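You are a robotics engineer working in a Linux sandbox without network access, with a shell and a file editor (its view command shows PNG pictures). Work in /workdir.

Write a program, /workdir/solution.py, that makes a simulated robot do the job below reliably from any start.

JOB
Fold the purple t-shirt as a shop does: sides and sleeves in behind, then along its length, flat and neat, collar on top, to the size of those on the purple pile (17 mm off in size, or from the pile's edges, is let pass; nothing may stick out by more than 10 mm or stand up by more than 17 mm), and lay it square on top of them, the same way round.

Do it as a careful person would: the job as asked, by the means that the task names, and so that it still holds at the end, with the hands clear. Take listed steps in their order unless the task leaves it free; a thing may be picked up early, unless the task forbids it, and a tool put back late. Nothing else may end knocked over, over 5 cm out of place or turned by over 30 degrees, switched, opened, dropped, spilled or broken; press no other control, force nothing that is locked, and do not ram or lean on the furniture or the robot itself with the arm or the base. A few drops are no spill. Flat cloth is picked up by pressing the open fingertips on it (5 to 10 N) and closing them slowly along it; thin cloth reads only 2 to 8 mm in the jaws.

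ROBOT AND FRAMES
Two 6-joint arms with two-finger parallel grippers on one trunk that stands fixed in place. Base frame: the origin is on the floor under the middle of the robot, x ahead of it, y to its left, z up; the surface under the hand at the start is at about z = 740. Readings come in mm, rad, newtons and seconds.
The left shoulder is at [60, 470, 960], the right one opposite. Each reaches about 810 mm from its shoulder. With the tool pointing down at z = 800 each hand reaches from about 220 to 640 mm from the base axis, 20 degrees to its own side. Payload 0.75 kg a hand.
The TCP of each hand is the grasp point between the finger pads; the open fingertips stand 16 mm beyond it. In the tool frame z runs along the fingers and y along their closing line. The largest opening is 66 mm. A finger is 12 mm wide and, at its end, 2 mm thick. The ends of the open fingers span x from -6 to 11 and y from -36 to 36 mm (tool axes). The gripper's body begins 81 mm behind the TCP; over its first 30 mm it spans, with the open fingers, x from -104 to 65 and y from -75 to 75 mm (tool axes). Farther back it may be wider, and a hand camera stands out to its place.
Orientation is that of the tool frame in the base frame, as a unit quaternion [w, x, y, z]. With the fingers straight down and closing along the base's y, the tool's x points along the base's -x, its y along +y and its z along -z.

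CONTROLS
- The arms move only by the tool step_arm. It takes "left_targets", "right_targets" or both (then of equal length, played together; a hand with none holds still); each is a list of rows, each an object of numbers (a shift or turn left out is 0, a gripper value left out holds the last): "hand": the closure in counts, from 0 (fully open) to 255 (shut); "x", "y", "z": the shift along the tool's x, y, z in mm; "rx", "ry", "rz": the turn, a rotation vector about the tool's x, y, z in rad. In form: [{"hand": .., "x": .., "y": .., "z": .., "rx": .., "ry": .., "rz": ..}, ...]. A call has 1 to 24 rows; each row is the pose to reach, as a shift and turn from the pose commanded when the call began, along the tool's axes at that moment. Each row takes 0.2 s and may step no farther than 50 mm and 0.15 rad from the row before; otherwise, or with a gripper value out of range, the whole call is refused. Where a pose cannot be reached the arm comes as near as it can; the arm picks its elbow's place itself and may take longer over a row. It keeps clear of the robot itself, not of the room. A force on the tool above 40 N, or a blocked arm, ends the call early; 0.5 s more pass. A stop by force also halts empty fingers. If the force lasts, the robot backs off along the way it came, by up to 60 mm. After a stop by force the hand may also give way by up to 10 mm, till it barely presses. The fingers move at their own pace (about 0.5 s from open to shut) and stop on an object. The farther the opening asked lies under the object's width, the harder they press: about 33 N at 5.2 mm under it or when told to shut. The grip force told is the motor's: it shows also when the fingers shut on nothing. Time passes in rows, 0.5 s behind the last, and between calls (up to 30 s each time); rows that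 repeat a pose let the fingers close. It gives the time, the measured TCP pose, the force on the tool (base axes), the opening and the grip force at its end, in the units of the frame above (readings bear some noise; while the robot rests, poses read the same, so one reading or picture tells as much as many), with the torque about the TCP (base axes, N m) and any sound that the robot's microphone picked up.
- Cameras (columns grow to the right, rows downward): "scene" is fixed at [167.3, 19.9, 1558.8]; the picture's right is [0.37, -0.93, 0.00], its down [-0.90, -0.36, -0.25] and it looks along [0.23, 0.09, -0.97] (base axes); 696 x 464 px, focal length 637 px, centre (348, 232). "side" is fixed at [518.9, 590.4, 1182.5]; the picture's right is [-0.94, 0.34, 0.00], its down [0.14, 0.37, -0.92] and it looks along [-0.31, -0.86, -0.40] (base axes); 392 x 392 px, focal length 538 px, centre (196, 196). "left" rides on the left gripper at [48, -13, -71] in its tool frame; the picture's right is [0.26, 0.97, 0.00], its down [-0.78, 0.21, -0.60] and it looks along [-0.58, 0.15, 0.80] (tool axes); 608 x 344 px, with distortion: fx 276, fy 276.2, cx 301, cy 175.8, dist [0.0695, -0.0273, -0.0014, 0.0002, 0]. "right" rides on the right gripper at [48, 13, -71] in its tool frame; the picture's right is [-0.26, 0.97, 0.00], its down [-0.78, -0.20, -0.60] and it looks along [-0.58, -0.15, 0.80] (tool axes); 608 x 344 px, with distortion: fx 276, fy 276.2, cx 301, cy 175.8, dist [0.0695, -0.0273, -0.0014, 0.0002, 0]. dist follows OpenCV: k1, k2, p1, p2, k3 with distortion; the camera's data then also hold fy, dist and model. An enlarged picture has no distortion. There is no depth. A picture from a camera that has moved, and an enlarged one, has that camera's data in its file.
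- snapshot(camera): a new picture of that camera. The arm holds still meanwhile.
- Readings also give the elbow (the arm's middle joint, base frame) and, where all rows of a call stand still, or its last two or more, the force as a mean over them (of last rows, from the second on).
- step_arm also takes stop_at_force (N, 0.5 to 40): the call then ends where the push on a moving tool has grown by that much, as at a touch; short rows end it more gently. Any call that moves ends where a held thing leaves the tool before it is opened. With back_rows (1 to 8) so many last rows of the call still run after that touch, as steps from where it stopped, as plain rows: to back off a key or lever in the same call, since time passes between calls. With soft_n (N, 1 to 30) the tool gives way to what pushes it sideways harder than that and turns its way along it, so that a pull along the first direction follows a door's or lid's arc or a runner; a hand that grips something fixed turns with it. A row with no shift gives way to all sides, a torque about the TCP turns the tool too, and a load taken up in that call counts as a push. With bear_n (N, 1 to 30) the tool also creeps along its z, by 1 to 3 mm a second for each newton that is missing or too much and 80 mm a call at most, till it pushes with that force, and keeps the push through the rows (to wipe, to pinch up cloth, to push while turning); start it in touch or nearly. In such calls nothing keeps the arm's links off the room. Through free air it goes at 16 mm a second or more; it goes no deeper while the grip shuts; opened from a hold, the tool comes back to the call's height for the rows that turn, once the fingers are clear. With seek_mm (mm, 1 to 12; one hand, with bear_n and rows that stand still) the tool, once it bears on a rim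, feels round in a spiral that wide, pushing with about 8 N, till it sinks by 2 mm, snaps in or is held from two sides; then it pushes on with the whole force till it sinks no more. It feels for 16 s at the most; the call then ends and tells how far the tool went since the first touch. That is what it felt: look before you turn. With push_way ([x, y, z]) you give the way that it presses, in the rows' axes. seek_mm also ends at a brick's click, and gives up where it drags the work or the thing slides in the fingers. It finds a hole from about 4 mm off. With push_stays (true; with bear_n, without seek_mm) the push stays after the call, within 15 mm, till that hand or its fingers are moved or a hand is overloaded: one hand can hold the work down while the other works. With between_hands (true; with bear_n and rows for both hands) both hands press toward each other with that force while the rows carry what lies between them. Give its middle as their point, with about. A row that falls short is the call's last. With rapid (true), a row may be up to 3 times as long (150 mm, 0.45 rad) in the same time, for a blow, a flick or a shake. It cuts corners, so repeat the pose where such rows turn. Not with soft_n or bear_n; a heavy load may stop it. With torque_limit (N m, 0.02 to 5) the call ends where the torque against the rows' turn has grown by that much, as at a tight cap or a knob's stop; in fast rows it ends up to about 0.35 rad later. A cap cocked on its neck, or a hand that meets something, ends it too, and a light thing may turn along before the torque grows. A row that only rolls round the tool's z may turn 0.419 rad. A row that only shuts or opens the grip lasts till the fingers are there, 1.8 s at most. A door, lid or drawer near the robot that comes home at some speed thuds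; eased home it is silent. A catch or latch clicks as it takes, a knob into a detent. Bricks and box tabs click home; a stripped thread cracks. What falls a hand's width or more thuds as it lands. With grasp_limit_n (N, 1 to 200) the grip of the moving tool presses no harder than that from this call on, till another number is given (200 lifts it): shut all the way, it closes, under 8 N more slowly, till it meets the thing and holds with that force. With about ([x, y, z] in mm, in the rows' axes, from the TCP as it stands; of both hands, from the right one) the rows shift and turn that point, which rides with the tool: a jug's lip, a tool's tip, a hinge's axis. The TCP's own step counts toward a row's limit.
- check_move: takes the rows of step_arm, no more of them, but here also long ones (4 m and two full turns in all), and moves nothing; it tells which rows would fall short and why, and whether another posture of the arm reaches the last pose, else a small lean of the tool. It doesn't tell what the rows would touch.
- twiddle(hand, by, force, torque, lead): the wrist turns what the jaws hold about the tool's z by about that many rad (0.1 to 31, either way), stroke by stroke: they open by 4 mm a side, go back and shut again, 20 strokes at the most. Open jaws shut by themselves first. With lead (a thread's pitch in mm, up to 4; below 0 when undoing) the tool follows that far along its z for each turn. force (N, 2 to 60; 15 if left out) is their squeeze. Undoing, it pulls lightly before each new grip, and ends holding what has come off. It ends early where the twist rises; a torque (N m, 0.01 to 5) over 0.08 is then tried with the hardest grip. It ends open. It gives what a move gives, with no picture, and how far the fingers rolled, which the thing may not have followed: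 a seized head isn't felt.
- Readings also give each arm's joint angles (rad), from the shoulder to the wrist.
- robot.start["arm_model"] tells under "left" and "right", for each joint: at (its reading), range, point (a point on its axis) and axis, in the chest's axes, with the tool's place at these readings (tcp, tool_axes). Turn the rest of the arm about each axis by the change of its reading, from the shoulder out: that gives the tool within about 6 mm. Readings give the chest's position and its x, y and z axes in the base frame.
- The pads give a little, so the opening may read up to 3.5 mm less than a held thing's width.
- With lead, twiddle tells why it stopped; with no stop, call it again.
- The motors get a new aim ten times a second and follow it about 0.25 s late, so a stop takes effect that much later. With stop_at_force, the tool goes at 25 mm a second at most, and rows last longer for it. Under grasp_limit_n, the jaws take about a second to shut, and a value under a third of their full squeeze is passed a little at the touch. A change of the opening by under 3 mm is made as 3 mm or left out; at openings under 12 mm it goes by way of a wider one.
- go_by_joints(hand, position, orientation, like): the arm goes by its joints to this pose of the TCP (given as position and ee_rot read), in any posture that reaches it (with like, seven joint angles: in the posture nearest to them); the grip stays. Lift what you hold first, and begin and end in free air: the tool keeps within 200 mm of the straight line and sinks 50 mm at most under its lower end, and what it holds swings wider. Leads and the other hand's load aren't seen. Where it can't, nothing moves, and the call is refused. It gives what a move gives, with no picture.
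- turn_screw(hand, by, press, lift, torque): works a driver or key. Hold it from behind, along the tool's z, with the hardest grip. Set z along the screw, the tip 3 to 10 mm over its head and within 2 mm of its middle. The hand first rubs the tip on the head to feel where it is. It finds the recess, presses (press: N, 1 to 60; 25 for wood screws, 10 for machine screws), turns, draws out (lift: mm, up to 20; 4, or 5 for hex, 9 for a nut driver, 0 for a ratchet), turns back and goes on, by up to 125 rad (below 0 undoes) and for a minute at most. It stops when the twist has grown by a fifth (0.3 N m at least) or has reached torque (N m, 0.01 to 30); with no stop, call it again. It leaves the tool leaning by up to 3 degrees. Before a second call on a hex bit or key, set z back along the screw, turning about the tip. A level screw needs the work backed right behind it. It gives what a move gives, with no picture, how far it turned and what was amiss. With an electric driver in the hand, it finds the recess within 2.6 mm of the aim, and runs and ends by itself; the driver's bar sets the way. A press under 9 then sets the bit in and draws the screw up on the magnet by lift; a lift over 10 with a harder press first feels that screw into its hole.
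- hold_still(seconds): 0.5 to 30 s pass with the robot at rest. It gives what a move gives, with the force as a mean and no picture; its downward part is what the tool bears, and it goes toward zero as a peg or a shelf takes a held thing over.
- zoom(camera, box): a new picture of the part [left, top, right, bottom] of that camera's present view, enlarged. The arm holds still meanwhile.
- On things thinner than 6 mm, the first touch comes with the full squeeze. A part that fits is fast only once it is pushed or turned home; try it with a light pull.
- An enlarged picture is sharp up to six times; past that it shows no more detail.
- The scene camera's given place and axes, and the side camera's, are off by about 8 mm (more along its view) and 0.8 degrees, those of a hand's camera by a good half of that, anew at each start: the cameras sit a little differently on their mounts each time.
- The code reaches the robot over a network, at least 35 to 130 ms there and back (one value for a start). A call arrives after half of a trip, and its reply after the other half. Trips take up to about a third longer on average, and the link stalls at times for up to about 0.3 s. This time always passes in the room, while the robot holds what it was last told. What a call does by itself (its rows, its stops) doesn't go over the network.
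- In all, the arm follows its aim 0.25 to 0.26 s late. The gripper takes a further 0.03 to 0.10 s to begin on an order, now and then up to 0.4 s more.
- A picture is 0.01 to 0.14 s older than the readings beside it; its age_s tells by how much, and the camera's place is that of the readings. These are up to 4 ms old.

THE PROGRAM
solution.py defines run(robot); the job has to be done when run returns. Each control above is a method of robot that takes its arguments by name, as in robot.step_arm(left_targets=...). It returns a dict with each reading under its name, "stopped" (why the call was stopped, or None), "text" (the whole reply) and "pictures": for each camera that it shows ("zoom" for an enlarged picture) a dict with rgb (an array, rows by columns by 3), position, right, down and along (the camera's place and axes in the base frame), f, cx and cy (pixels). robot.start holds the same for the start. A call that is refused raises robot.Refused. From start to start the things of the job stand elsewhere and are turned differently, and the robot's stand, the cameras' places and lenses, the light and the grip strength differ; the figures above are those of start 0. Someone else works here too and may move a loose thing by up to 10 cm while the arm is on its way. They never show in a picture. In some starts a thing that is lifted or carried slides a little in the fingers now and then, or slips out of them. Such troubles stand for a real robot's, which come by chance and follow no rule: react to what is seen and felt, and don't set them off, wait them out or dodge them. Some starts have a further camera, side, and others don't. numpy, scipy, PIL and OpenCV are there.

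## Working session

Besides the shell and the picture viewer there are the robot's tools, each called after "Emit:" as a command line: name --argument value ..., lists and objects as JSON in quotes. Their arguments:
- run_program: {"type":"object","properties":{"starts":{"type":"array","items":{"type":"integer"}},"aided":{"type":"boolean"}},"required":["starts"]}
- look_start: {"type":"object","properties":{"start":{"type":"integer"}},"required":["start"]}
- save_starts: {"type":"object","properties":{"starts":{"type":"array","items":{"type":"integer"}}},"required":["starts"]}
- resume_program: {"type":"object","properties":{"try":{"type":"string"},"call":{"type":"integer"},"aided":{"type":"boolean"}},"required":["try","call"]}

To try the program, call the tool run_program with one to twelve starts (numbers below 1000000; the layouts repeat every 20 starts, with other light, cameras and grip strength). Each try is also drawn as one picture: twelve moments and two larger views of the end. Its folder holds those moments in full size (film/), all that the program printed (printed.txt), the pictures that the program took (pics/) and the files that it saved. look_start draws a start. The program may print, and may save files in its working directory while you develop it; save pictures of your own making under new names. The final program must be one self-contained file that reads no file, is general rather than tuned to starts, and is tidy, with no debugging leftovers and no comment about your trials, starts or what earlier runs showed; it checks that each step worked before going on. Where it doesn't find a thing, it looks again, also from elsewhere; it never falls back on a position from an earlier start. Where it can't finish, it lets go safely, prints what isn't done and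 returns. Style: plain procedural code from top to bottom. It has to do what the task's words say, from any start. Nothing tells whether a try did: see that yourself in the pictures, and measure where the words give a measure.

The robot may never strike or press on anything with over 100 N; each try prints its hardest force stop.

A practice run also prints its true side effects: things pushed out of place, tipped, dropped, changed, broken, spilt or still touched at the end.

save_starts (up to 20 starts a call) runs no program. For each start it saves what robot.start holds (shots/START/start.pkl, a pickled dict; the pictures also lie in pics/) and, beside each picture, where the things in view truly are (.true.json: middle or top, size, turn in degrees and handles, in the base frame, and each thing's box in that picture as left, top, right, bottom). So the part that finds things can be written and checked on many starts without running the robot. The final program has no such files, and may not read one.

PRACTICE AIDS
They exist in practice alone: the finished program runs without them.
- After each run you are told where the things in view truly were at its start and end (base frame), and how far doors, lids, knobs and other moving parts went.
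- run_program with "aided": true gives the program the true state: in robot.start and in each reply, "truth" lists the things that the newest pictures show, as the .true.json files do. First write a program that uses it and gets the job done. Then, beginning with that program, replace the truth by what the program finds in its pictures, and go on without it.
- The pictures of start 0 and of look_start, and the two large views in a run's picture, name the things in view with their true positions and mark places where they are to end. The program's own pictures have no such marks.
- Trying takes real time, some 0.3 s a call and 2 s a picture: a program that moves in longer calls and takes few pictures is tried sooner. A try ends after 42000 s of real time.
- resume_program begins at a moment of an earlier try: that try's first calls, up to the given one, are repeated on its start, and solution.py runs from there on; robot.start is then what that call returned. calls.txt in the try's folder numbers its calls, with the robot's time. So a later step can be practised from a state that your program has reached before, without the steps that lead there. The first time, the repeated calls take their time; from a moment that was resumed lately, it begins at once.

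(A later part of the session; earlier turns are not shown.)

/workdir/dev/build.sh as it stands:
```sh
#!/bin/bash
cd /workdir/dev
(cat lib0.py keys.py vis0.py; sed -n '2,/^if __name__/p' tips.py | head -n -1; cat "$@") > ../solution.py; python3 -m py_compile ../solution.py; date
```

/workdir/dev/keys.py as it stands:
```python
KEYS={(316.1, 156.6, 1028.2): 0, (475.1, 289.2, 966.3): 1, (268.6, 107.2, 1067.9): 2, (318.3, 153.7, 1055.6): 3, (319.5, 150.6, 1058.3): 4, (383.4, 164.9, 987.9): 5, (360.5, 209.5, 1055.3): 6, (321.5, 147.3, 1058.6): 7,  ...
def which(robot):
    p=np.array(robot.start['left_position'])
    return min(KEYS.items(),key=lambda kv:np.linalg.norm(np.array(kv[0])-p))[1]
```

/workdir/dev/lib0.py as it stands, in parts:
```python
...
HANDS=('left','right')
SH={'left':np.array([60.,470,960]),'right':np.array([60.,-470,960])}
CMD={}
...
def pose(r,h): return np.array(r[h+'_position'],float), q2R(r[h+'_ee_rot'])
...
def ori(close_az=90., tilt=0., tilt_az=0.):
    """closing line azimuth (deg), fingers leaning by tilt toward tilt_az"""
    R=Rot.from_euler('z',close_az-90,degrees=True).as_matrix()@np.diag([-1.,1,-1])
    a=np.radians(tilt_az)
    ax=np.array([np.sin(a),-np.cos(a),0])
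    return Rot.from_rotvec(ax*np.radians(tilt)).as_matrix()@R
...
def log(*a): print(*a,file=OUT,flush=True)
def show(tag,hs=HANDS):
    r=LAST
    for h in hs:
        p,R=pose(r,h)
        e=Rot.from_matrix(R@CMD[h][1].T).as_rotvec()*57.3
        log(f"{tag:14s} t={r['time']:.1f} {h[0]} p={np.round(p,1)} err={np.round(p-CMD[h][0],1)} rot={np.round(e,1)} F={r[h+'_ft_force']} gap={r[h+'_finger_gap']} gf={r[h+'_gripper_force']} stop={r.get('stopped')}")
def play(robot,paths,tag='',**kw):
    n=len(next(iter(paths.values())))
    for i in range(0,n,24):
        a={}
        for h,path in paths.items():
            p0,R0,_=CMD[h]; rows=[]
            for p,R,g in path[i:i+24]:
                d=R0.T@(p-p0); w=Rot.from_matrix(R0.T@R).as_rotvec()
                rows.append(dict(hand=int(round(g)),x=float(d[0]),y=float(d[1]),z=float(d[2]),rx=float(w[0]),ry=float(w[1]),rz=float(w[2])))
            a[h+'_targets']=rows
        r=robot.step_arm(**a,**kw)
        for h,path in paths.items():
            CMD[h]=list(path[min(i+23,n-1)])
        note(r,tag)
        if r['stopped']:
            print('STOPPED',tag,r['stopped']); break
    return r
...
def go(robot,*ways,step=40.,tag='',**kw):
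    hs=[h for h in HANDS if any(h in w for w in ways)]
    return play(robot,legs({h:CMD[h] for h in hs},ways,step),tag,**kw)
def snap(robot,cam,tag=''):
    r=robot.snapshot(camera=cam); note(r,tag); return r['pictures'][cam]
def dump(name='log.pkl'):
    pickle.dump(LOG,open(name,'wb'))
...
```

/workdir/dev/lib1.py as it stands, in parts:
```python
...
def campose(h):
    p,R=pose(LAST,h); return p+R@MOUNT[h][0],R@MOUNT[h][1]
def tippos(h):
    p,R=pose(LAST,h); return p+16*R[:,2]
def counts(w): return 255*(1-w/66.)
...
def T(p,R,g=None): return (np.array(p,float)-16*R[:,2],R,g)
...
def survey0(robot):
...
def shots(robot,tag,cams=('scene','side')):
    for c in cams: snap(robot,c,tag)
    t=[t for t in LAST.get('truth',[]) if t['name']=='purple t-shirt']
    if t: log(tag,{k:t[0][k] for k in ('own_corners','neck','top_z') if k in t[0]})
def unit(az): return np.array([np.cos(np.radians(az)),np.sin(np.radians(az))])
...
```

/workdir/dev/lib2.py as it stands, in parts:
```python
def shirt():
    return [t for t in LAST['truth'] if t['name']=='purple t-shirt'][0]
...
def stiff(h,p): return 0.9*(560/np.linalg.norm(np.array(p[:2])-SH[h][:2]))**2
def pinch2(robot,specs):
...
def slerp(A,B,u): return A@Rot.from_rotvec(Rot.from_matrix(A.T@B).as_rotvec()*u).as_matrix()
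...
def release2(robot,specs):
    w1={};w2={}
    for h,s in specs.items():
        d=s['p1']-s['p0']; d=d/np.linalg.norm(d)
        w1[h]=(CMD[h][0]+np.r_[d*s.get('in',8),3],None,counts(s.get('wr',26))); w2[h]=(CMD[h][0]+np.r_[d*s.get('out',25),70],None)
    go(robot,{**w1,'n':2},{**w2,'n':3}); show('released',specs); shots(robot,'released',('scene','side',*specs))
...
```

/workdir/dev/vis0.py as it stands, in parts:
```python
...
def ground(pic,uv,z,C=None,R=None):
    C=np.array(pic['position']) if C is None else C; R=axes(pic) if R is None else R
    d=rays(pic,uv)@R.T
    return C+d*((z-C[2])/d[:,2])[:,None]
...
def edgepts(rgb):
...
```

View /workdir/pics/m.png

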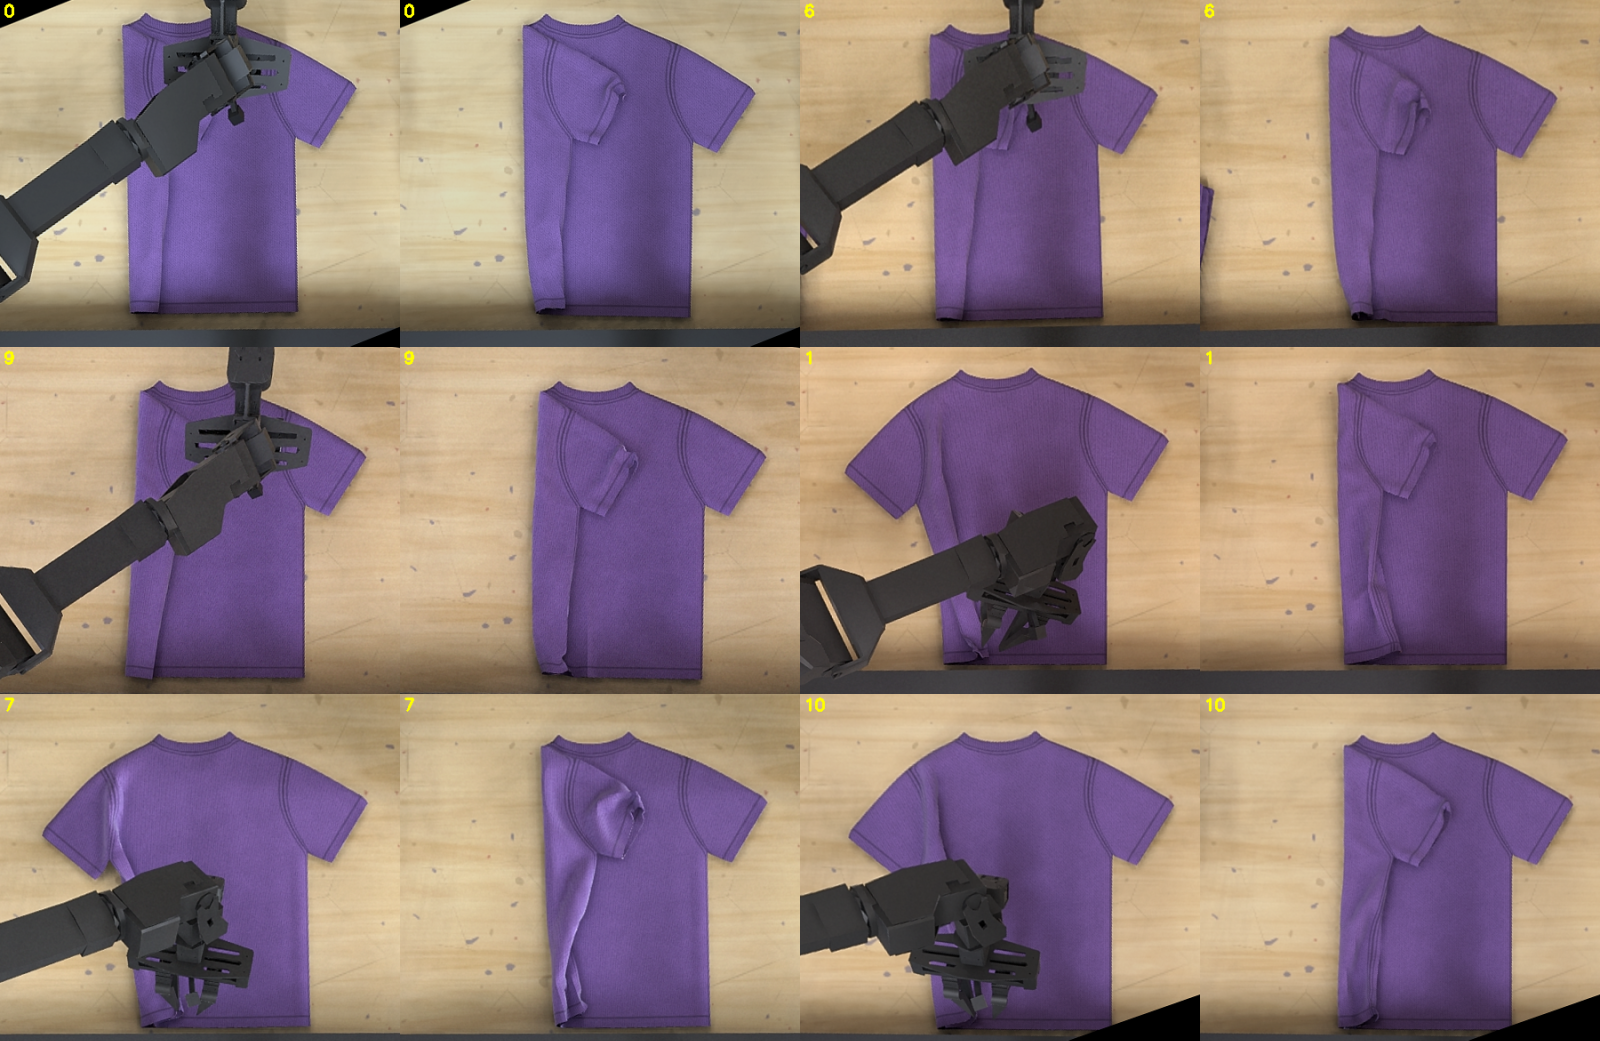

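```bash
cd /workdir/dev; python3 - <<'E'
import re
s=open('lib0.py').read()
s=s.replace("""            print('STOPPED',tag,r['stopped']); break""","""            print('STOPPED',tag,r['stopped']); log('STOPPED',tag,r['stopped'])
            for h in paths: CMD[h][:2]=pose(r,h)
            break""")
open('lib0.py','w').write(s)
E
cat > lib3.py <<'E'
NOM=np.array([(200,-166.5),(200,166.5),(546,252),(546,-252),(634,0)])
def rot2(a): a=np.radians(a); return np.array([[np.cos(a),-np.sin(a)],[np.sin(a),np.cos(a)]])
def frame(idx=(0,1,2,3,4)):
    t=shirt(); W=np.array([c[:2] for c in t['own_corners']]+[t['neck'][:2]])[list(idx)]; N=NOM[list(idx)]
    a,b=N-N.mean(0),W-W.mean(0)
    ang=np.degrees(np.arctan2((a[:,0]*b[:,1]-a[:,1]*b[:,0]).sum(),(a*b).sum()))
    o=W.mean(0)-rot2(ang)@N.mean(0); log('frame',np.round(o,1),round(ang,1),np.round(np.abs(W-(N@rot2(ang).T+o)).max(),1))
    return (lambda x,y:o+rot2(ang)@[x,y]),ang
def wrist(h,p,R): return np.linalg.norm(np.array(p,float)-216*R[:,2]-SH[h])
def reach(h,p,close_az,mix=0.5,lim=590,t0=0):
    """least tilt that reaches fingertip point p"""
    d=np.array(p[:2])-SH[h][:2]; rad=np.degrees(np.arctan2(d[1],d[0]))
    per=(close_az-90-rad+90)%180-90
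    for t in range(t0,60):
        R=ori(close_az,t,rad+per*mix)
        if wrist(h,p,R)<lim: break
    return R
def edge_measure(robot,h,s):
    pic=snap(robot,h,'hover'); c,ok=edgepts(pic['rgb'])
    G=ground(pic,c[ok],s.get('zc',742),*campose(h))[:,:2]-s['E']; n=unit(s['naz'])
    k=(np.abs(G@n)<30)&(np.abs(G@[-n[1],n[0]])<30)
    if k.sum()<10: log('no edge'); return np.zeros(2)
    o=np.median(G[k]@n); log('edge',h,round(o,1)); return o*n
def fold(robot,specs,n=12,tag='arc',step=30):
    ways=[]
    for k in range(1,n+1):
        w={}
        for h,s in specs.items():
            a=np.pi*k/n; u=(1-np.cos(a))/2; p=s['p0']+(s['p1']-s['p0'])*u
            if 'bow' in s: p=p+np.array([np.interp(u,*s['bow']),0])
            d=np.linalg.norm(s['p1']-s['p0'])/2
            z=min(s.get('h',0.7)*d*np.sin(a),8+s.get('slope',1.3)*2*d*u)
            z+=746+(s.get('z1',752)-746)*u
            w[h]=T([*p,z],slerp(s['R'],s['R1'],u))
        ways.append(w)
    go(robot,*ways[:n//2],step=step,tag=tag); shots(robot,'mid')
    go(robot,*ways[n//2:],step=step,tag=tag); show(tag,specs); shots(robot,tag,('scene','side',*specs))
def press_on(robot,pts,F=7,g=0,z=744):
    go(robot,{h:T([*p,800],R,g) for h,(p,R) in pts.items()},{h:T([*p,760],R) for h,(p,R) in pts.items()})
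    go(robot,{**{h:T([*p,z-(F+3)/stiff(h,p)],R) for h,(p,R) in pts.items()},'n':3}); show('pressed',pts)
def lift(robot,hs,dz=70): go(robot,{h:(CMD[h][0]+[0,0,dz],) for h in hs})
HOME={'left':([300,330,950],ori()),'right':([260,-300,950],ori())}
def home(robot,hs=HANDS): go(robot,{h:HOME[h] for h in hs})
def sleeve_spec(h,W,ang,half=90,d=18,hh=0.7,lower=False,az=None):
    sg=1 if h=='left' else -1
    c=np.array([456,202.] if lower else [546,252.]); az=az or (150 if lower else 75)
    E=W(c[0],sg*c[1]); m=c-unit(az)*d
    p1=W(m[0],sg*(2*half-m[1])); a0=sg*az+ang
    a1=sg*(180-az if lower else 85)+ang
    if sg<0: a0+=180; a1+=180
    return dict(E=E,az=sg*az+ang,d=d,w=d+10,R=reach(h,[*E,742],a0,mix=1),R1=reach(h,[*p1,752],a1),h=hh,z1=754,t1=p1)
def aim(specs):
    for s in specs.values(): s['p1']=s['t1']+s['off']*0.5
E
cat > e5.py <<'E'
def RX(a): return Rot.from_euler('x',a,degrees=True).as_matrix()
def do(robot,specs,**k):
    pinch2(robot,specs); aim(specs); fold(robot,specs,**k); release2(robot,specs)
def sleeve_second(robot,W,**k):
    s=sleeve_spec('left',W,0); s['E']=np.array(shirt()['own_corners'][2][:2]); s.update(k); do(robot,{'left':s})
def hem_spec(W,x1,y1,d=18):
    return dict(E=W(200,166.5),az=118,caz=135,d=d,w=d+10,R=ori(118,30,208),R1=RX(25)@ori(80,28,180),h=0.85,t1=W(x1,y1))
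def run(robot):
    v=which(robot); survey0(robot); shots(robot,'start',('scene',)); W,ang=frame()
    try:
        if v in (0,1):
            x,az,t=(320,135,35) if v==0 else (340,120,45)
            r=dict(E=W(x,166.5),az=az,naz=90,corner=False,measure=edge_measure,d=22,w=34,R=ori(az,t,az-90),R1=ori(az-30,35,70),h=0.85,t1=W(x+8,24))
            go(robot,{'left':([520,260,860],ori()),'right':([330,50,870],r['R'])})
            do(robot,{'left':sleeve_spec('left',W,0),'right':r})
        elif v in (6,7):
            if v==6:
                S=W(546,252); P={'left':np.array([500,150.]),'right':np.array([260,-100.])}
                press_on(robot,{h:(p,ori()) for h,p in P.items()})
                z={h:CMD[h][0][2] for h in P}
                go(robot,*[{h:([*(S+rot2(a)@(p-S)),z[h]],ori(90+a)) for h,p in P.items()} for a in (5,10,15.5)],step=18); show('slid')
            else:
                go(robot,{'left':([400,330,900],ori())})
                press_on(robot,{'right':(np.array([480,-110.]),ori(20+90))})
                go(robot,{'right':(CMD['right'][0]+[32,-90,0],)},step=18); show('slid')
            lift(robot,HANDS); home(robot); shots(robot,'slid'); W,ang=frame()
            E=W(200,166.5); az=118+ang
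            r=dict(E=E,az=az,caz=135+ang,d=18,w=28,R=ori(az,3,90),R1=ori(80+ang,25,90+ang),h=0.85,t1=W(208,30))
            go(robot,{'left':([520,260,860],ori()),'right':([280,40,870],r['R'])})
            do(robot,{'left':sleeve_spec('left',W,ang,lower=v==7),'right':r})
        else:
            home(robot,['right'])
            if v in (16,9,5):
                s=sleeve_spec('left',W,0,lower=v==5)
                s['bow']={16:([0,0.5,0.9,1],[0,20,45,0]),9:([0,0.25,0.7,1],[0,50,35,0]),5:([0,0.3,0.9,1],[0,55,65,20])}[v]
                s['R1']=reach('left',[*(s['t1']+[35,0]),760],60 if v==5 else 85)
                do(robot,{'left':s})
            elif v==10:
                s=sleeve_spec('left',W,0,half=64); sp={'left':s}; s['z1']=765
                pinch2(robot,sp); aim(sp); fold(robot,sp)
                s2=sleeve_spec('left',W,0)
                go(robot,{'left':T([541,80,850],slerp(s['R'],s2['R1'],0.6))},{'left':T([541,150,860],slerp(s['R'],s2['R1'],0.4))},step=30); shots(robot,'back')
                go(robot,{'left':T([541,50,835],slerp(s['R'],s2['R1'],0.7))},{'left':T([*s2['t1'],754],s2['R1'])},step=30); release2(robot,sp)
            elif v in (15,3):
                do(robot,{'left':hem_spec(W,*((236,40) if v==15 else (222,34)))},n=8,step=25)
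                go(robot,{'left':([450,280,860],ori())}); shots(robot,'one')
                if v==15:
                    c=np.array(shirt()['own_corners'][1][:2]); press_on(robot,{'right':(c+[10,14],ori(90,20,150))},g=255,z=748,F=5)
                sleeve_second(robot,W,bow=([0,0.5,0.9,1],[0,10,15,5]))
                if v==15: lift(robot,['right'])
            elif v==4:
                s=dict(E=W(275,166.5),az=90,naz=90,corner=False,measure=edge_measure,d=18,w=28,R=ori(90),R1=ori(90,35,90),h=0.85,t1=W(283,24))
                do(robot,{'left':s},n=8,step=25); go(robot,{'left':([450,280,860],ori())}); shots(robot,'one')
                sleeve_second(robot,W)
            elif v==17:
                do(robot,{'left':sleeve_spec('left',W,0)}); home(robot,['left']); shots(robot,'one')
                c=np.array(shirt()['own_corners'][1][:2]); R=ori(90,42,90); x=262; y=c[1]-8
                go(robot,{'right':T([x,y-10,810],R,counts(30))},{'right':T([x,y-10,772],R)}); snap(robot,'right','sp'); show('sp')
                e=753-tippos('right')[2]
                go(robot,{'right':(CMD['right'][0]+[0,0,e],),'n':2}); snap(robot,'right','sp'); show('sp')
                go(robot,{'right':(CMD['right'][0]+[0,42,0],),'n':4}); snap(robot,'right','sp'); show('sp')
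                go(robot,{'right':(CMD['right'][0]+[0,0,-8],None,255),'n':3}); snap(robot,'right','sp'); show('sp')
                go(robot,{'right':T([x,y-10,785],R)},{'right':T([x,52,760],R)},step=20); shots(robot,'arc')
                go(robot,{'right':(CMD['right'][0]+[0,-10,8],None,counts(26)),'n':2},{'right':(CMD['right'][0]+[0,-50,60],)})
        home(robot); shots(robot,'end')
        print(v,{k:shirt()[k] for k in ('own_corners','top_z')})
    finally: dump()
E
./build.sh lib1.py lib2.py lib3.py e5.py
```

```text
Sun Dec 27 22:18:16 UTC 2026
```

Emit:
run_program --starts '[0,1,6,7,16,9,5,10,15,3,4,17]' --aided true

```text
start 0: the program ran to its end; ended at 24 s after 39 calls; force stops 1, the hardest at 40 N; side effects: none; picture: runs/007_start0/film.png
truly, at the start (base frame, mm): purple t-shirt middle [431.0, 20.0, 742.0], its own corners (two of the hem, then the upper outer ends) [[200.0, -147.0, 742.0], [200.0, 186.0, 742.0], [546.0, 272.0, 743.0], [546.0, -232.0, 743.0]], the middle of its top edge [634.0, 20.0, 742.0], 100% lying open; folded purple t-shirt middle [380.0, 494.0, 771.0], turned -59.0 degrees; folded purple t-shirt middle [392.0, 489.0, 750.0], turned -62.0 degrees
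truly, at the end (base frame, mm): purple t-shirt middle [421.0, 3.0, 745.0], its own corners (two of the hem, then the upper outer ends) [[198.0, -142.0, 742.0], [279.0, 117.0, 748.0], [459.0, 227.0, 742.0], [545.0, -227.0, 742.0]], the middle of its top edge [626.0, 28.0, 742.0], 84% lying open
STOPPED  stopped in row 2 (left hand): the force on the tool passed its limit at 40 N (the readings are from after the stop); the commanded pose is now the measured one
0 {'own_corners': [[198.0, -142.0, 742.0], [279.0, 117.0, 748.0], [459.0, 227.0, 742.0], [545.0, -227.0, 742.0]], 'top_z': 781.0}

start 1: the program ran to its end; ended at 26 s after 39 calls; force stops 0; side effects: none; picture: runs/007_start1/film.png
truly, at the start (base frame, mm): purple t-shirt middle [431.0, 20.0, 742.0], its own corners (two of the hem, then the upper outer ends) [[200.0, -147.0, 742.0], [200.0, 186.0, 742.0], [546.0, 272.0, 743.0], [546.0, -232.0, 743.0]], the middle of its top edge [634.0, 20.0, 742.0], 100% lying open; folded purple t-shirt middle [449.0, 488.0, 771.0], turned -88.0 degrees; folded purple t-shirt middle [460.0, 482.0, 750.0], turned -90.0 degrees
truly, at the end (base frame, mm): purple t-shirt middle [431.0, 20.0, 742.0], its own corners (two of the hem, then the upper outer ends) [[200.0, -147.0, 742.0], [201.0, 186.0, 742.0], [543.0, 271.0, 741.0], [546.0, -232.0, 743.0]], the middle of its top edge [634.0, 20.0, 742.0], 100% lying open; folded purple t-shirt middle [449.0, 488.0, 771.0], turned -88.0 degrees; folded purple t-shirt middle [460.0, 482.0, 750.0], turned -90.0 degrees; confetti tube middle [575.0, -557.0, 845.0], turned -88.0 degrees
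1 {'own_corners': [[200.0, -147.0, 742.0], [201.0, 186.0, 742.0], [543.0, 271.0, 741.0], [546.0, -232.0, 743.0]], 'top_z': 747.0}

start 6: the program ran to its end; ended at 37 s after 46 calls; force stops 0; side effects: none; picture: runs/007_start6/film.png
truly, at the start (base frame, mm): purple t-shirt middle [431.0, 20.0, 742.0], its own corners (two of the hem, then the upper outer ends) [[200.0, -147.0, 742.0], [200.0, 186.0, 742.0], [546.0, 272.0, 743.0], [546.0, -232.0, 743.0]], the middle of its top edge [634.0, 20.0, 742.0], 100% lying open; folded purple t-shirt middle [321.0, 401.0, 771.0], turned -94.0 degrees; folded purple t-shirt middle [331.0, 388.0, 750.0], turned -97.0 degrees; confetti tube middle [570.0, -474.0, 845.0], turned -95.0 degrees
truly, at the end (base frame, mm): purple t-shirt middle [477.0, -30.0, 746.0], its own corners (two of the hem, then the upper outer ends) [[303.0, -220.0, 742.0], [267.0, -45.0, 752.0], [570.0, -7.0, 767.0], [587.0, -211.0, 742.0]], the middle of its top edge [657.0, 44.0, 742.0], 71% lying open; folded purple t-shirt middle [321.0, 401.0, 771.0], turned -94.0 degrees; folded purple t-shirt middle [331.0, 388.0, 750.0], turned -97.0 degrees; confetti tube middle [575.0, -557.0, 845.0], turned -88.0 degrees
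6 {'own_corners': [[303.0, -220.0, 742.0], [267.0, -45.0, 752.0], [570.0, -7.0, 767.0], [587.0, -211.0, 742.0]], 'top_z': 771.0}

start 7: the program ran to its end; ended at 36 s after 46 calls; force stops 0; side effects: none; picture: runs/007_start7/film.png
truly, at the start (base frame, mm): purple t-shirt middle [431.0, 20.0, 742.0], its own corners (two of the hem, then the upper outer ends) [[200.0, -147.0, 742.0], [200.0, 186.0, 742.0], [546.0, 272.0, 743.0], [546.0, -232.0, 743.0]], the middle of its top edge [634.0, 20.0, 742.0], 100% lying open; confetti tube middle [570.0, -474.0, 845.0], turned -95.0 degrees; folded purple t-shirt middle [378.0, 486.0, 771.0], turned -71.0 degrees
truly, at the end (base frame, mm): purple t-shirt middle [447.0, -90.0, 745.0], its own corners (two of the hem, then the upper outer ends) [[215.0, -214.0, 742.0], [229.0, -29.0, 756.0], [477.0, -23.0, 757.0], [558.0, -310.0, 742.0]], the middle of its top edge [653.0, -61.0, 742.0], 76% lying open; folded purple t-shirt middle [378.0, 486.0, 771.0], turned -71.0 degrees; folded purple t-shirt middle [391.0, 485.0, 750.0], turned -73.0 degrees; confetti tube middle [570.0, -474.0, 845.0], turned -95.0 degrees; confetti tube middle [575.0, -557.0, 845.0], turned -88.0 degrees
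7 {'own_corners': [[215.0, -214.0, 742.0], [229.0, -29.0, 756.0], [477.0, -23.0, 757.0], [558.0, -310.0, 742.0]], 'top_z': 773.0}

start 16: the program ran to its end; ended at 26 s after 33 calls; force stops 0; side effects: none; picture: runs/007_start16/film.png
truly, at the start (base frame, mm): purple t-shirt middle [431.0, 20.0, 742.0], its own corners (two of the hem, then the upper outer ends) [[200.0, -147.0, 742.0], [200.0, 186.0, 742.0], [546.0, 272.0, 743.0], [546.0, -232.0, 743.0]], the middle of its top edge [634.0, 20.0, 742.0], 100% lying open; folded purple t-shirt middle [376.0, 406.0, 771.0], turned -72.0 degrees; folded purple t-shirt middle [389.0, 406.0, 750.0], turned -75.0 degrees
truly, at the end (base frame, mm): purple t-shirt middle [439.0, -7.0, 744.0], its own corners (two of the hem, then the upper outer ends) [[205.0, -139.0, 742.0], [268.0, 173.0, 742.0], [559.0, -45.0, 753.0], [548.0, -223.0, 742.0]], the middle of its top edge [635.0, 29.0, 742.0], 79% lying open; folded purple t-shirt middle [376.0, 406.0, 771.0], turned -72.0 degrees; folded purple t-shirt middle [389.0, 406.0, 750.0], turned -75.0 degrees; confetti tube middle [570.0, -474.0, 845.0], turned -95.0 degrees; confetti tube middle [575.0, -557.0, 845.0], turned -88.0 degrees
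16 {'own_corners': [[205.0, -139.0, 742.0], [268.0, 173.0, 742.0], [559.0, -45.0, 753.0], [548.0, -223.0, 742.0]], 'top_z': 766.0}

start 9: the program ran to its end; ended at 27 s after 33 calls; force stops 0; side effects: none; picture: runs/007_start9/film.png
truly, at the start (base frame, mm): purple t-shirt middle [431.0, 20.0, 742.0], its own corners (two of the hem, then the upper outer ends) [[200.0, -147.0, 742.0], [200.0, 186.0, 742.0], [546.0, 272.0, 743.0], [546.0, -232.0, 743.0]], the middle of its top edge [634.0, 20.0, 742.0], 100% lying open; folded purple t-shirt middle [361.0, 522.0, 771.0], turned -75.0 degrees; folded purple t-shirt middle [374.0, 524.0, 750.0], turned -77.0 degrees; confetti tube middle [570.0, -474.0, 845.0], turned -95.0 degrees
truly, at the end (base frame, mm): purple t-shirt middle [441.0, 0.0, 745.0], its own corners (two of the hem, then the upper outer ends) [[202.0, -127.0, 742.0], [248.0, 177.0, 756.0], [542.0, -35.0, 757.0], [548.0, -225.0, 742.0]], the middle of its top edge [635.0, 28.0, 742.0], 81% lying open; folded purple t-shirt middle [361.0, 522.0, 771.0], turned -75.0 degrees; folded purple t-shirt middle [374.0, 524.0, 750.0], turned -77.0 degrees; confetti tube middle [570.0, -474.0, 845.0], turned -95.0 degrees; confetti tube middle [575.0, -557.0, 845.0], turned -88.0 degrees
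9 {'own_corners': [[202.0, -127.0, 742.0], [248.0, 177.0, 756.0], [542.0, -35.0, 757.0], [548.0, -225.0, 742.0]], 'top_z': 768.0}

start 5: the program ran to its end; ended at 26 s after 33 calls; force stops 0; side effects: none; picture: runs/007_start5/film.png
truly, at the start (base frame, mm): purple t-shirt middle [431.0, 20.0, 742.0], its own corners (two of the hem, then the upper outer ends) [[200.0, -147.0, 742.0], [200.0, 186.0, 742.0], [546.0, 272.0, 743.0], [546.0, -232.0, 743.0]], the middle of its top edge [634.0, 20.0, 742.0], 100% lying open; folded purple t-shirt middle [416.0, 475.0, 771.0], turned -118.0 degrees; folded purple t-shirt middle [420.0, 468.0, 750.0], turned -121.0 degrees
truly, at the end (base frame, mm): purple t-shirt middle [445.0, -2.0, 745.0], its own corners (two of the hem, then the upper outer ends) [[202.0, -136.0, 742.0], [283.0, 186.0, 744.0], [558.0, 65.0, 764.0], [547.0, -223.0, 742.0]], the middle of its top edge [632.0, 28.0, 742.0], 80% lying open; folded purple t-shirt middle [416.0, 475.0, 771.0], turned -118.0 degrees; folded purple t-shirt middle [420.0, 468.0, 750.0], turned -121.0 degrees; confetti tube middle [570.0, -474.0, 845.0], turned -95.0 degrees; bubble tub middle [568.0, -467.0, 1172.0], turned -89.0 degrees; confetti tube middle [575.0, -557.0, 845.0], turned -88.0 degrees
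5 {'own_corners': [[202.0, -136.0, 742.0], [283.0, 186.0, 744.0], [558.0, 65.0, 764.0], [547.0, -223.0, 742.0]], 'top_z': 769.0}

start 10: the program ran to its end; ended at 31 s after 37 calls; force stops 0; side effects: none; picture: runs/007_start10/film.png
truly, at the start (base frame, mm): purple t-shirt middle [431.0, 20.0, 742.0], its own corners (two of the hem, then the upper outer ends) [[200.0, -147.0, 742.0], [200.0, 186.0, 742.0], [546.0, 272.0, 743.0], [546.0, -232.0, 743.0]], the middle of its top edge [634.0, 20.0, 742.0], 100% lying open; folded purple t-shirt middle [385.0, 513.0, 771.0], turned -82.0 degrees; folded purple t-shirt middle [399.0, 512.0, 750.0], turned -85.0 degrees; bubble tub middle [568.0, -467.0, 1172.0], turned -89.0 degrees
truly, at the end (base frame, mm): purple t-shirt middle [435.0, -12.0, 746.0], its own corners (two of the hem, then the upper outer ends) [[206.0, -140.0, 742.0], [224.0, 82.0, 756.0], [543.0, -40.0, 757.0], [548.0, -220.0, 741.0]], the middle of its top edge [635.0, 30.0, 742.0], 71% lying open; folded purple t-shirt middle [385.0, 513.0, 771.0], turned -82.0 degrees; folded purple t-shirt middle [399.0, 512.0, 750.0], turned -85.0 degrees; confetti tube middle [570.0, -474.0, 845.0], turned -95.0 degrees; bubble tub middle [568.0, -467.0, 1172.0], turned -89.0 degrees; confetti tube middle [575.0, -557.0, 845.0], turned -88.0 degrees
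10 {'own_corners': [[206.0, -140.0, 742.0], [224.0, 82.0, 756.0], [543.0, -40.0, 757.0], [548.0, -220.0, 741.0]], 'top_z': 772.0}

start 15: the program ran to its end; ended at 43 s after 57 calls; force stops 1, the hardest at 40 N; side effects: none; picture: runs/007_start15/film.png
truly, at the start (base frame, mm): purple t-shirt middle [431.0, 20.0, 742.0], its own corners (two of the hem, then the upper outer ends) [[200.0, -147.0, 742.0], [200.0, 186.0, 742.0], [546.0, 272.0, 743.0], [546.0, -232.0, 743.0]], the middle of its top edge [634.0, 20.0, 742.0], 100% lying open; folded purple t-shirt middle [385.0, 490.0, 771.0], turned -80.0 degrees; folded purple t-shirt middle [398.0, 490.0, 750.0], turned -83.0 degrees
truly, at the end (base frame, mm): purple t-shirt middle [431.0, -5.0, 745.0], its own corners (two of the hem, then the upper outer ends) [[199.0, -140.0, 742.0], [250.0, 54.0, 754.0], [541.0, -27.0, 752.0], [543.0, -225.0, 742.0]], the middle of its top edge [631.0, 27.0, 742.0], 78% lying open; folded purple t-shirt middle [385.0, 490.0, 771.0], turned -80.0 degrees; folded purple t-shirt middle [398.0, 490.0, 750.0], turned -83.0 degrees; confetti tube middle [570.0, -474.0, 845.0], turned -95.0 degrees; confetti tube middle [575.0, -557.0, 845.0], turned -88.0 degrees; bubble tub middle [568.0, -467.0, 1172.0], turned -89.0 degrees
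STOPPED  stopped in row 3 (left hand): the force on the tool passed its limit at 40 N (the readings are from after the stop); the commanded pose is now the measured one
15 {'own_corners': [[199.0, -140.0, 742.0], [250.0, 54.0, 754.0], [541.0, -27.0, 752.0], [543.0, -225.0, 742.0]], 'top_z': 773.0}

start 3: the program ran to its end; ended at 38 s after 54 calls; force stops 0; side effects: none; picture: runs/007_start3/film.png
truly, at the start (base frame, mm): purple t-shirt middle [431.0, 20.0, 742.0], its own corners (two of the hem, then the upper outer ends) [[200.0, -147.0, 742.0], [200.0, 186.0, 742.0], [546.0, 272.0, 743.0], [546.0, -232.0, 743.0]], the middle of its top edge [634.0, 20.0, 742.0], 100% lying open; folded purple t-shirt middle [357.0, 418.0, 771.0], turned -108.0 degrees; confetti tube middle [570.0, -474.0, 845.0], turned -95.0 degrees; folded purple t-shirt middle [363.0, 409.0, 750.0], turned -111.0 degrees
truly, at the end (base frame, mm): purple t-shirt middle [432.0, -19.0, 745.0], its own corners (two of the hem, then the upper outer ends) [[202.0, -149.0, 742.0], [230.0, 40.0, 756.0], [539.0, -55.0, 751.0], [546.0, -232.0, 742.0]], the middle of its top edge [632.0, 21.0, 742.0], 76% lying open; folded purple t-shirt middle [357.0, 418.0, 771.0], turned -108.0 degrees; folded purple t-shirt middle [363.0, 409.0, 750.0], turned -111.0 degrees; confetti tube middle [570.0, -474.0, 845.0], turned -95.0 degrees; confetti tube middle [575.0, -557.0, 845.0], turned -88.0 degrees
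3 {'own_corners': [[202.0, -149.0, 742.0], [230.0, 40.0, 756.0], [539.0, -55.0, 751.0], [546.0, -232.0, 742.0]], 'top_z': 776.0}

start 4: the program ran to its end; ended at 40 s after 55 calls; force stops 1, the hardest at 54 N; side effects: none; picture: runs/007_start4/film.png
truly, at the start (base frame, mm): purple t-shirt middle [431.0, 20.0, 742.0], its own corners (two of the hem, then the upper outer ends) [[200.0, -147.0, 742.0], [200.0, 186.0, 742.0], [546.0, 272.0, 743.0], [546.0, -232.0, 743.0]], the middle of its top edge [634.0, 20.0, 742.0], 100% lying open; confetti tube middle [570.0, -474.0, 845.0], turned -95.0 degrees; folded purple t-shirt middle [319.0, 380.0, 771.0], turned -68.0 degrees; folded purple t-shirt middle [332.0, 377.0, 750.0], turned -70.0 degrees; bubble tub middle [568.0, -467.0, 1172.0], turned -89.0 degrees; confetti tube middle [575.0, -557.0, 845.0], turned -88.0 degrees
truly, at the end (base frame, mm): purple t-shirt middle [431.0, 12.0, 746.0], its own corners (two of the hem, then the upper outer ends) [[183.0, -77.0, 753.0], [281.0, 134.0, 775.0], [540.0, -24.0, 759.0], [518.0, -218.0, 742.0]], the middle of its top edge [625.0, 27.0, 742.0], 74% lying open; folded purple t-shirt middle [319.0, 380.0, 771.0], turned -68.0 degrees; folded purple t-shirt middle [332.0, 377.0, 750.0], turned -70.0 degrees; confetti tube middle [570.0, -474.0, 845.0], turned -95.0 degrees; bubble tub middle [568.0, -467.0, 1172.0], turned -89.0 degrees; confetti tube middle [575.0, -557.0, 845.0], turned -88.0 degrees
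STOPPED  stopped in row 5 (left hand): the force on the tool passed its limit at 54 N (the readings are from after the stop); the commanded pose is now the measured one
4 {'own_corners': [[183.0, -77.0, 753.0], [281.0, 134.0, 775.0], [540.0, -24.0, 759.0], [518.0, -218.0, 742.0]], 'top_z': 785.0}

start 17: the program ran to its end; ended at 40 s after 48 calls; force stops 1, the hardest at 40 N; side effects: none; picture: runs/007_start17/film.png
truly, at the start (base frame, mm): purple t-shirt middle [431.0, 20.0, 742.0], its own corners (two of the hem, then the upper outer ends) [[200.0, -147.0, 742.0], [200.0, 186.0, 742.0], [546.0, 272.0, 743.0], [546.0, -232.0, 743.0]], the middle of its top edge [634.0, 20.0, 742.0], 100% lying open; confetti tube middle [570.0, -474.0, 845.0], turned -95.0 degrees; bubble tub middle [568.0, -467.0, 1172.0], turned -89.0 degrees; folded purple t-shirt middle [306.0, 505.0, 771.0], turned -95.0 degrees; confetti tube middle [575.0, -557.0, 845.0], turned -88.0 degrees; folded purple t-shirt middle [316.0, 492.0, 750.0], turned -97.0 degrees
truly, at the end (base frame, mm): purple t-shirt middle [432.0, -2.0, 745.0], its own corners (two of the hem, then the upper outer ends) [[202.0, -135.0, 742.0], [217.0, 71.0, 746.0], [518.0, -21.0, 755.0], [549.0, -222.0, 741.0]], the middle of its top edge [634.0, 28.0, 742.0], 79% lying open; folded purple t-shirt middle [306.0, 505.0, 771.0], turned -95.0 degrees; folded purple t-shirt middle [316.0, 492.0, 750.0], turned -97.0 degrees; confetti tube middle [570.0, -474.0, 845.0], turned -95.0 degrees; bubble tub middle [568.0, -467.0, 1172.0], turned -89.0 degrees; confetti tube middle [575.0, -557.0, 845.0], turned -88.0 degrees
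STOPPED  stopped in row 2 (left hand): the force on the tool passed its limit at 40 N (the readings are from after the stop); the commanded pose is now the measured one
17 {'own_corners': [[202.0, -135.0, 742.0], [217.0, 71.0, 746.0], [518.0, -21.0, 755.0], [549.0, -222.0, 741.0]], 'top_z': 767.0}
```

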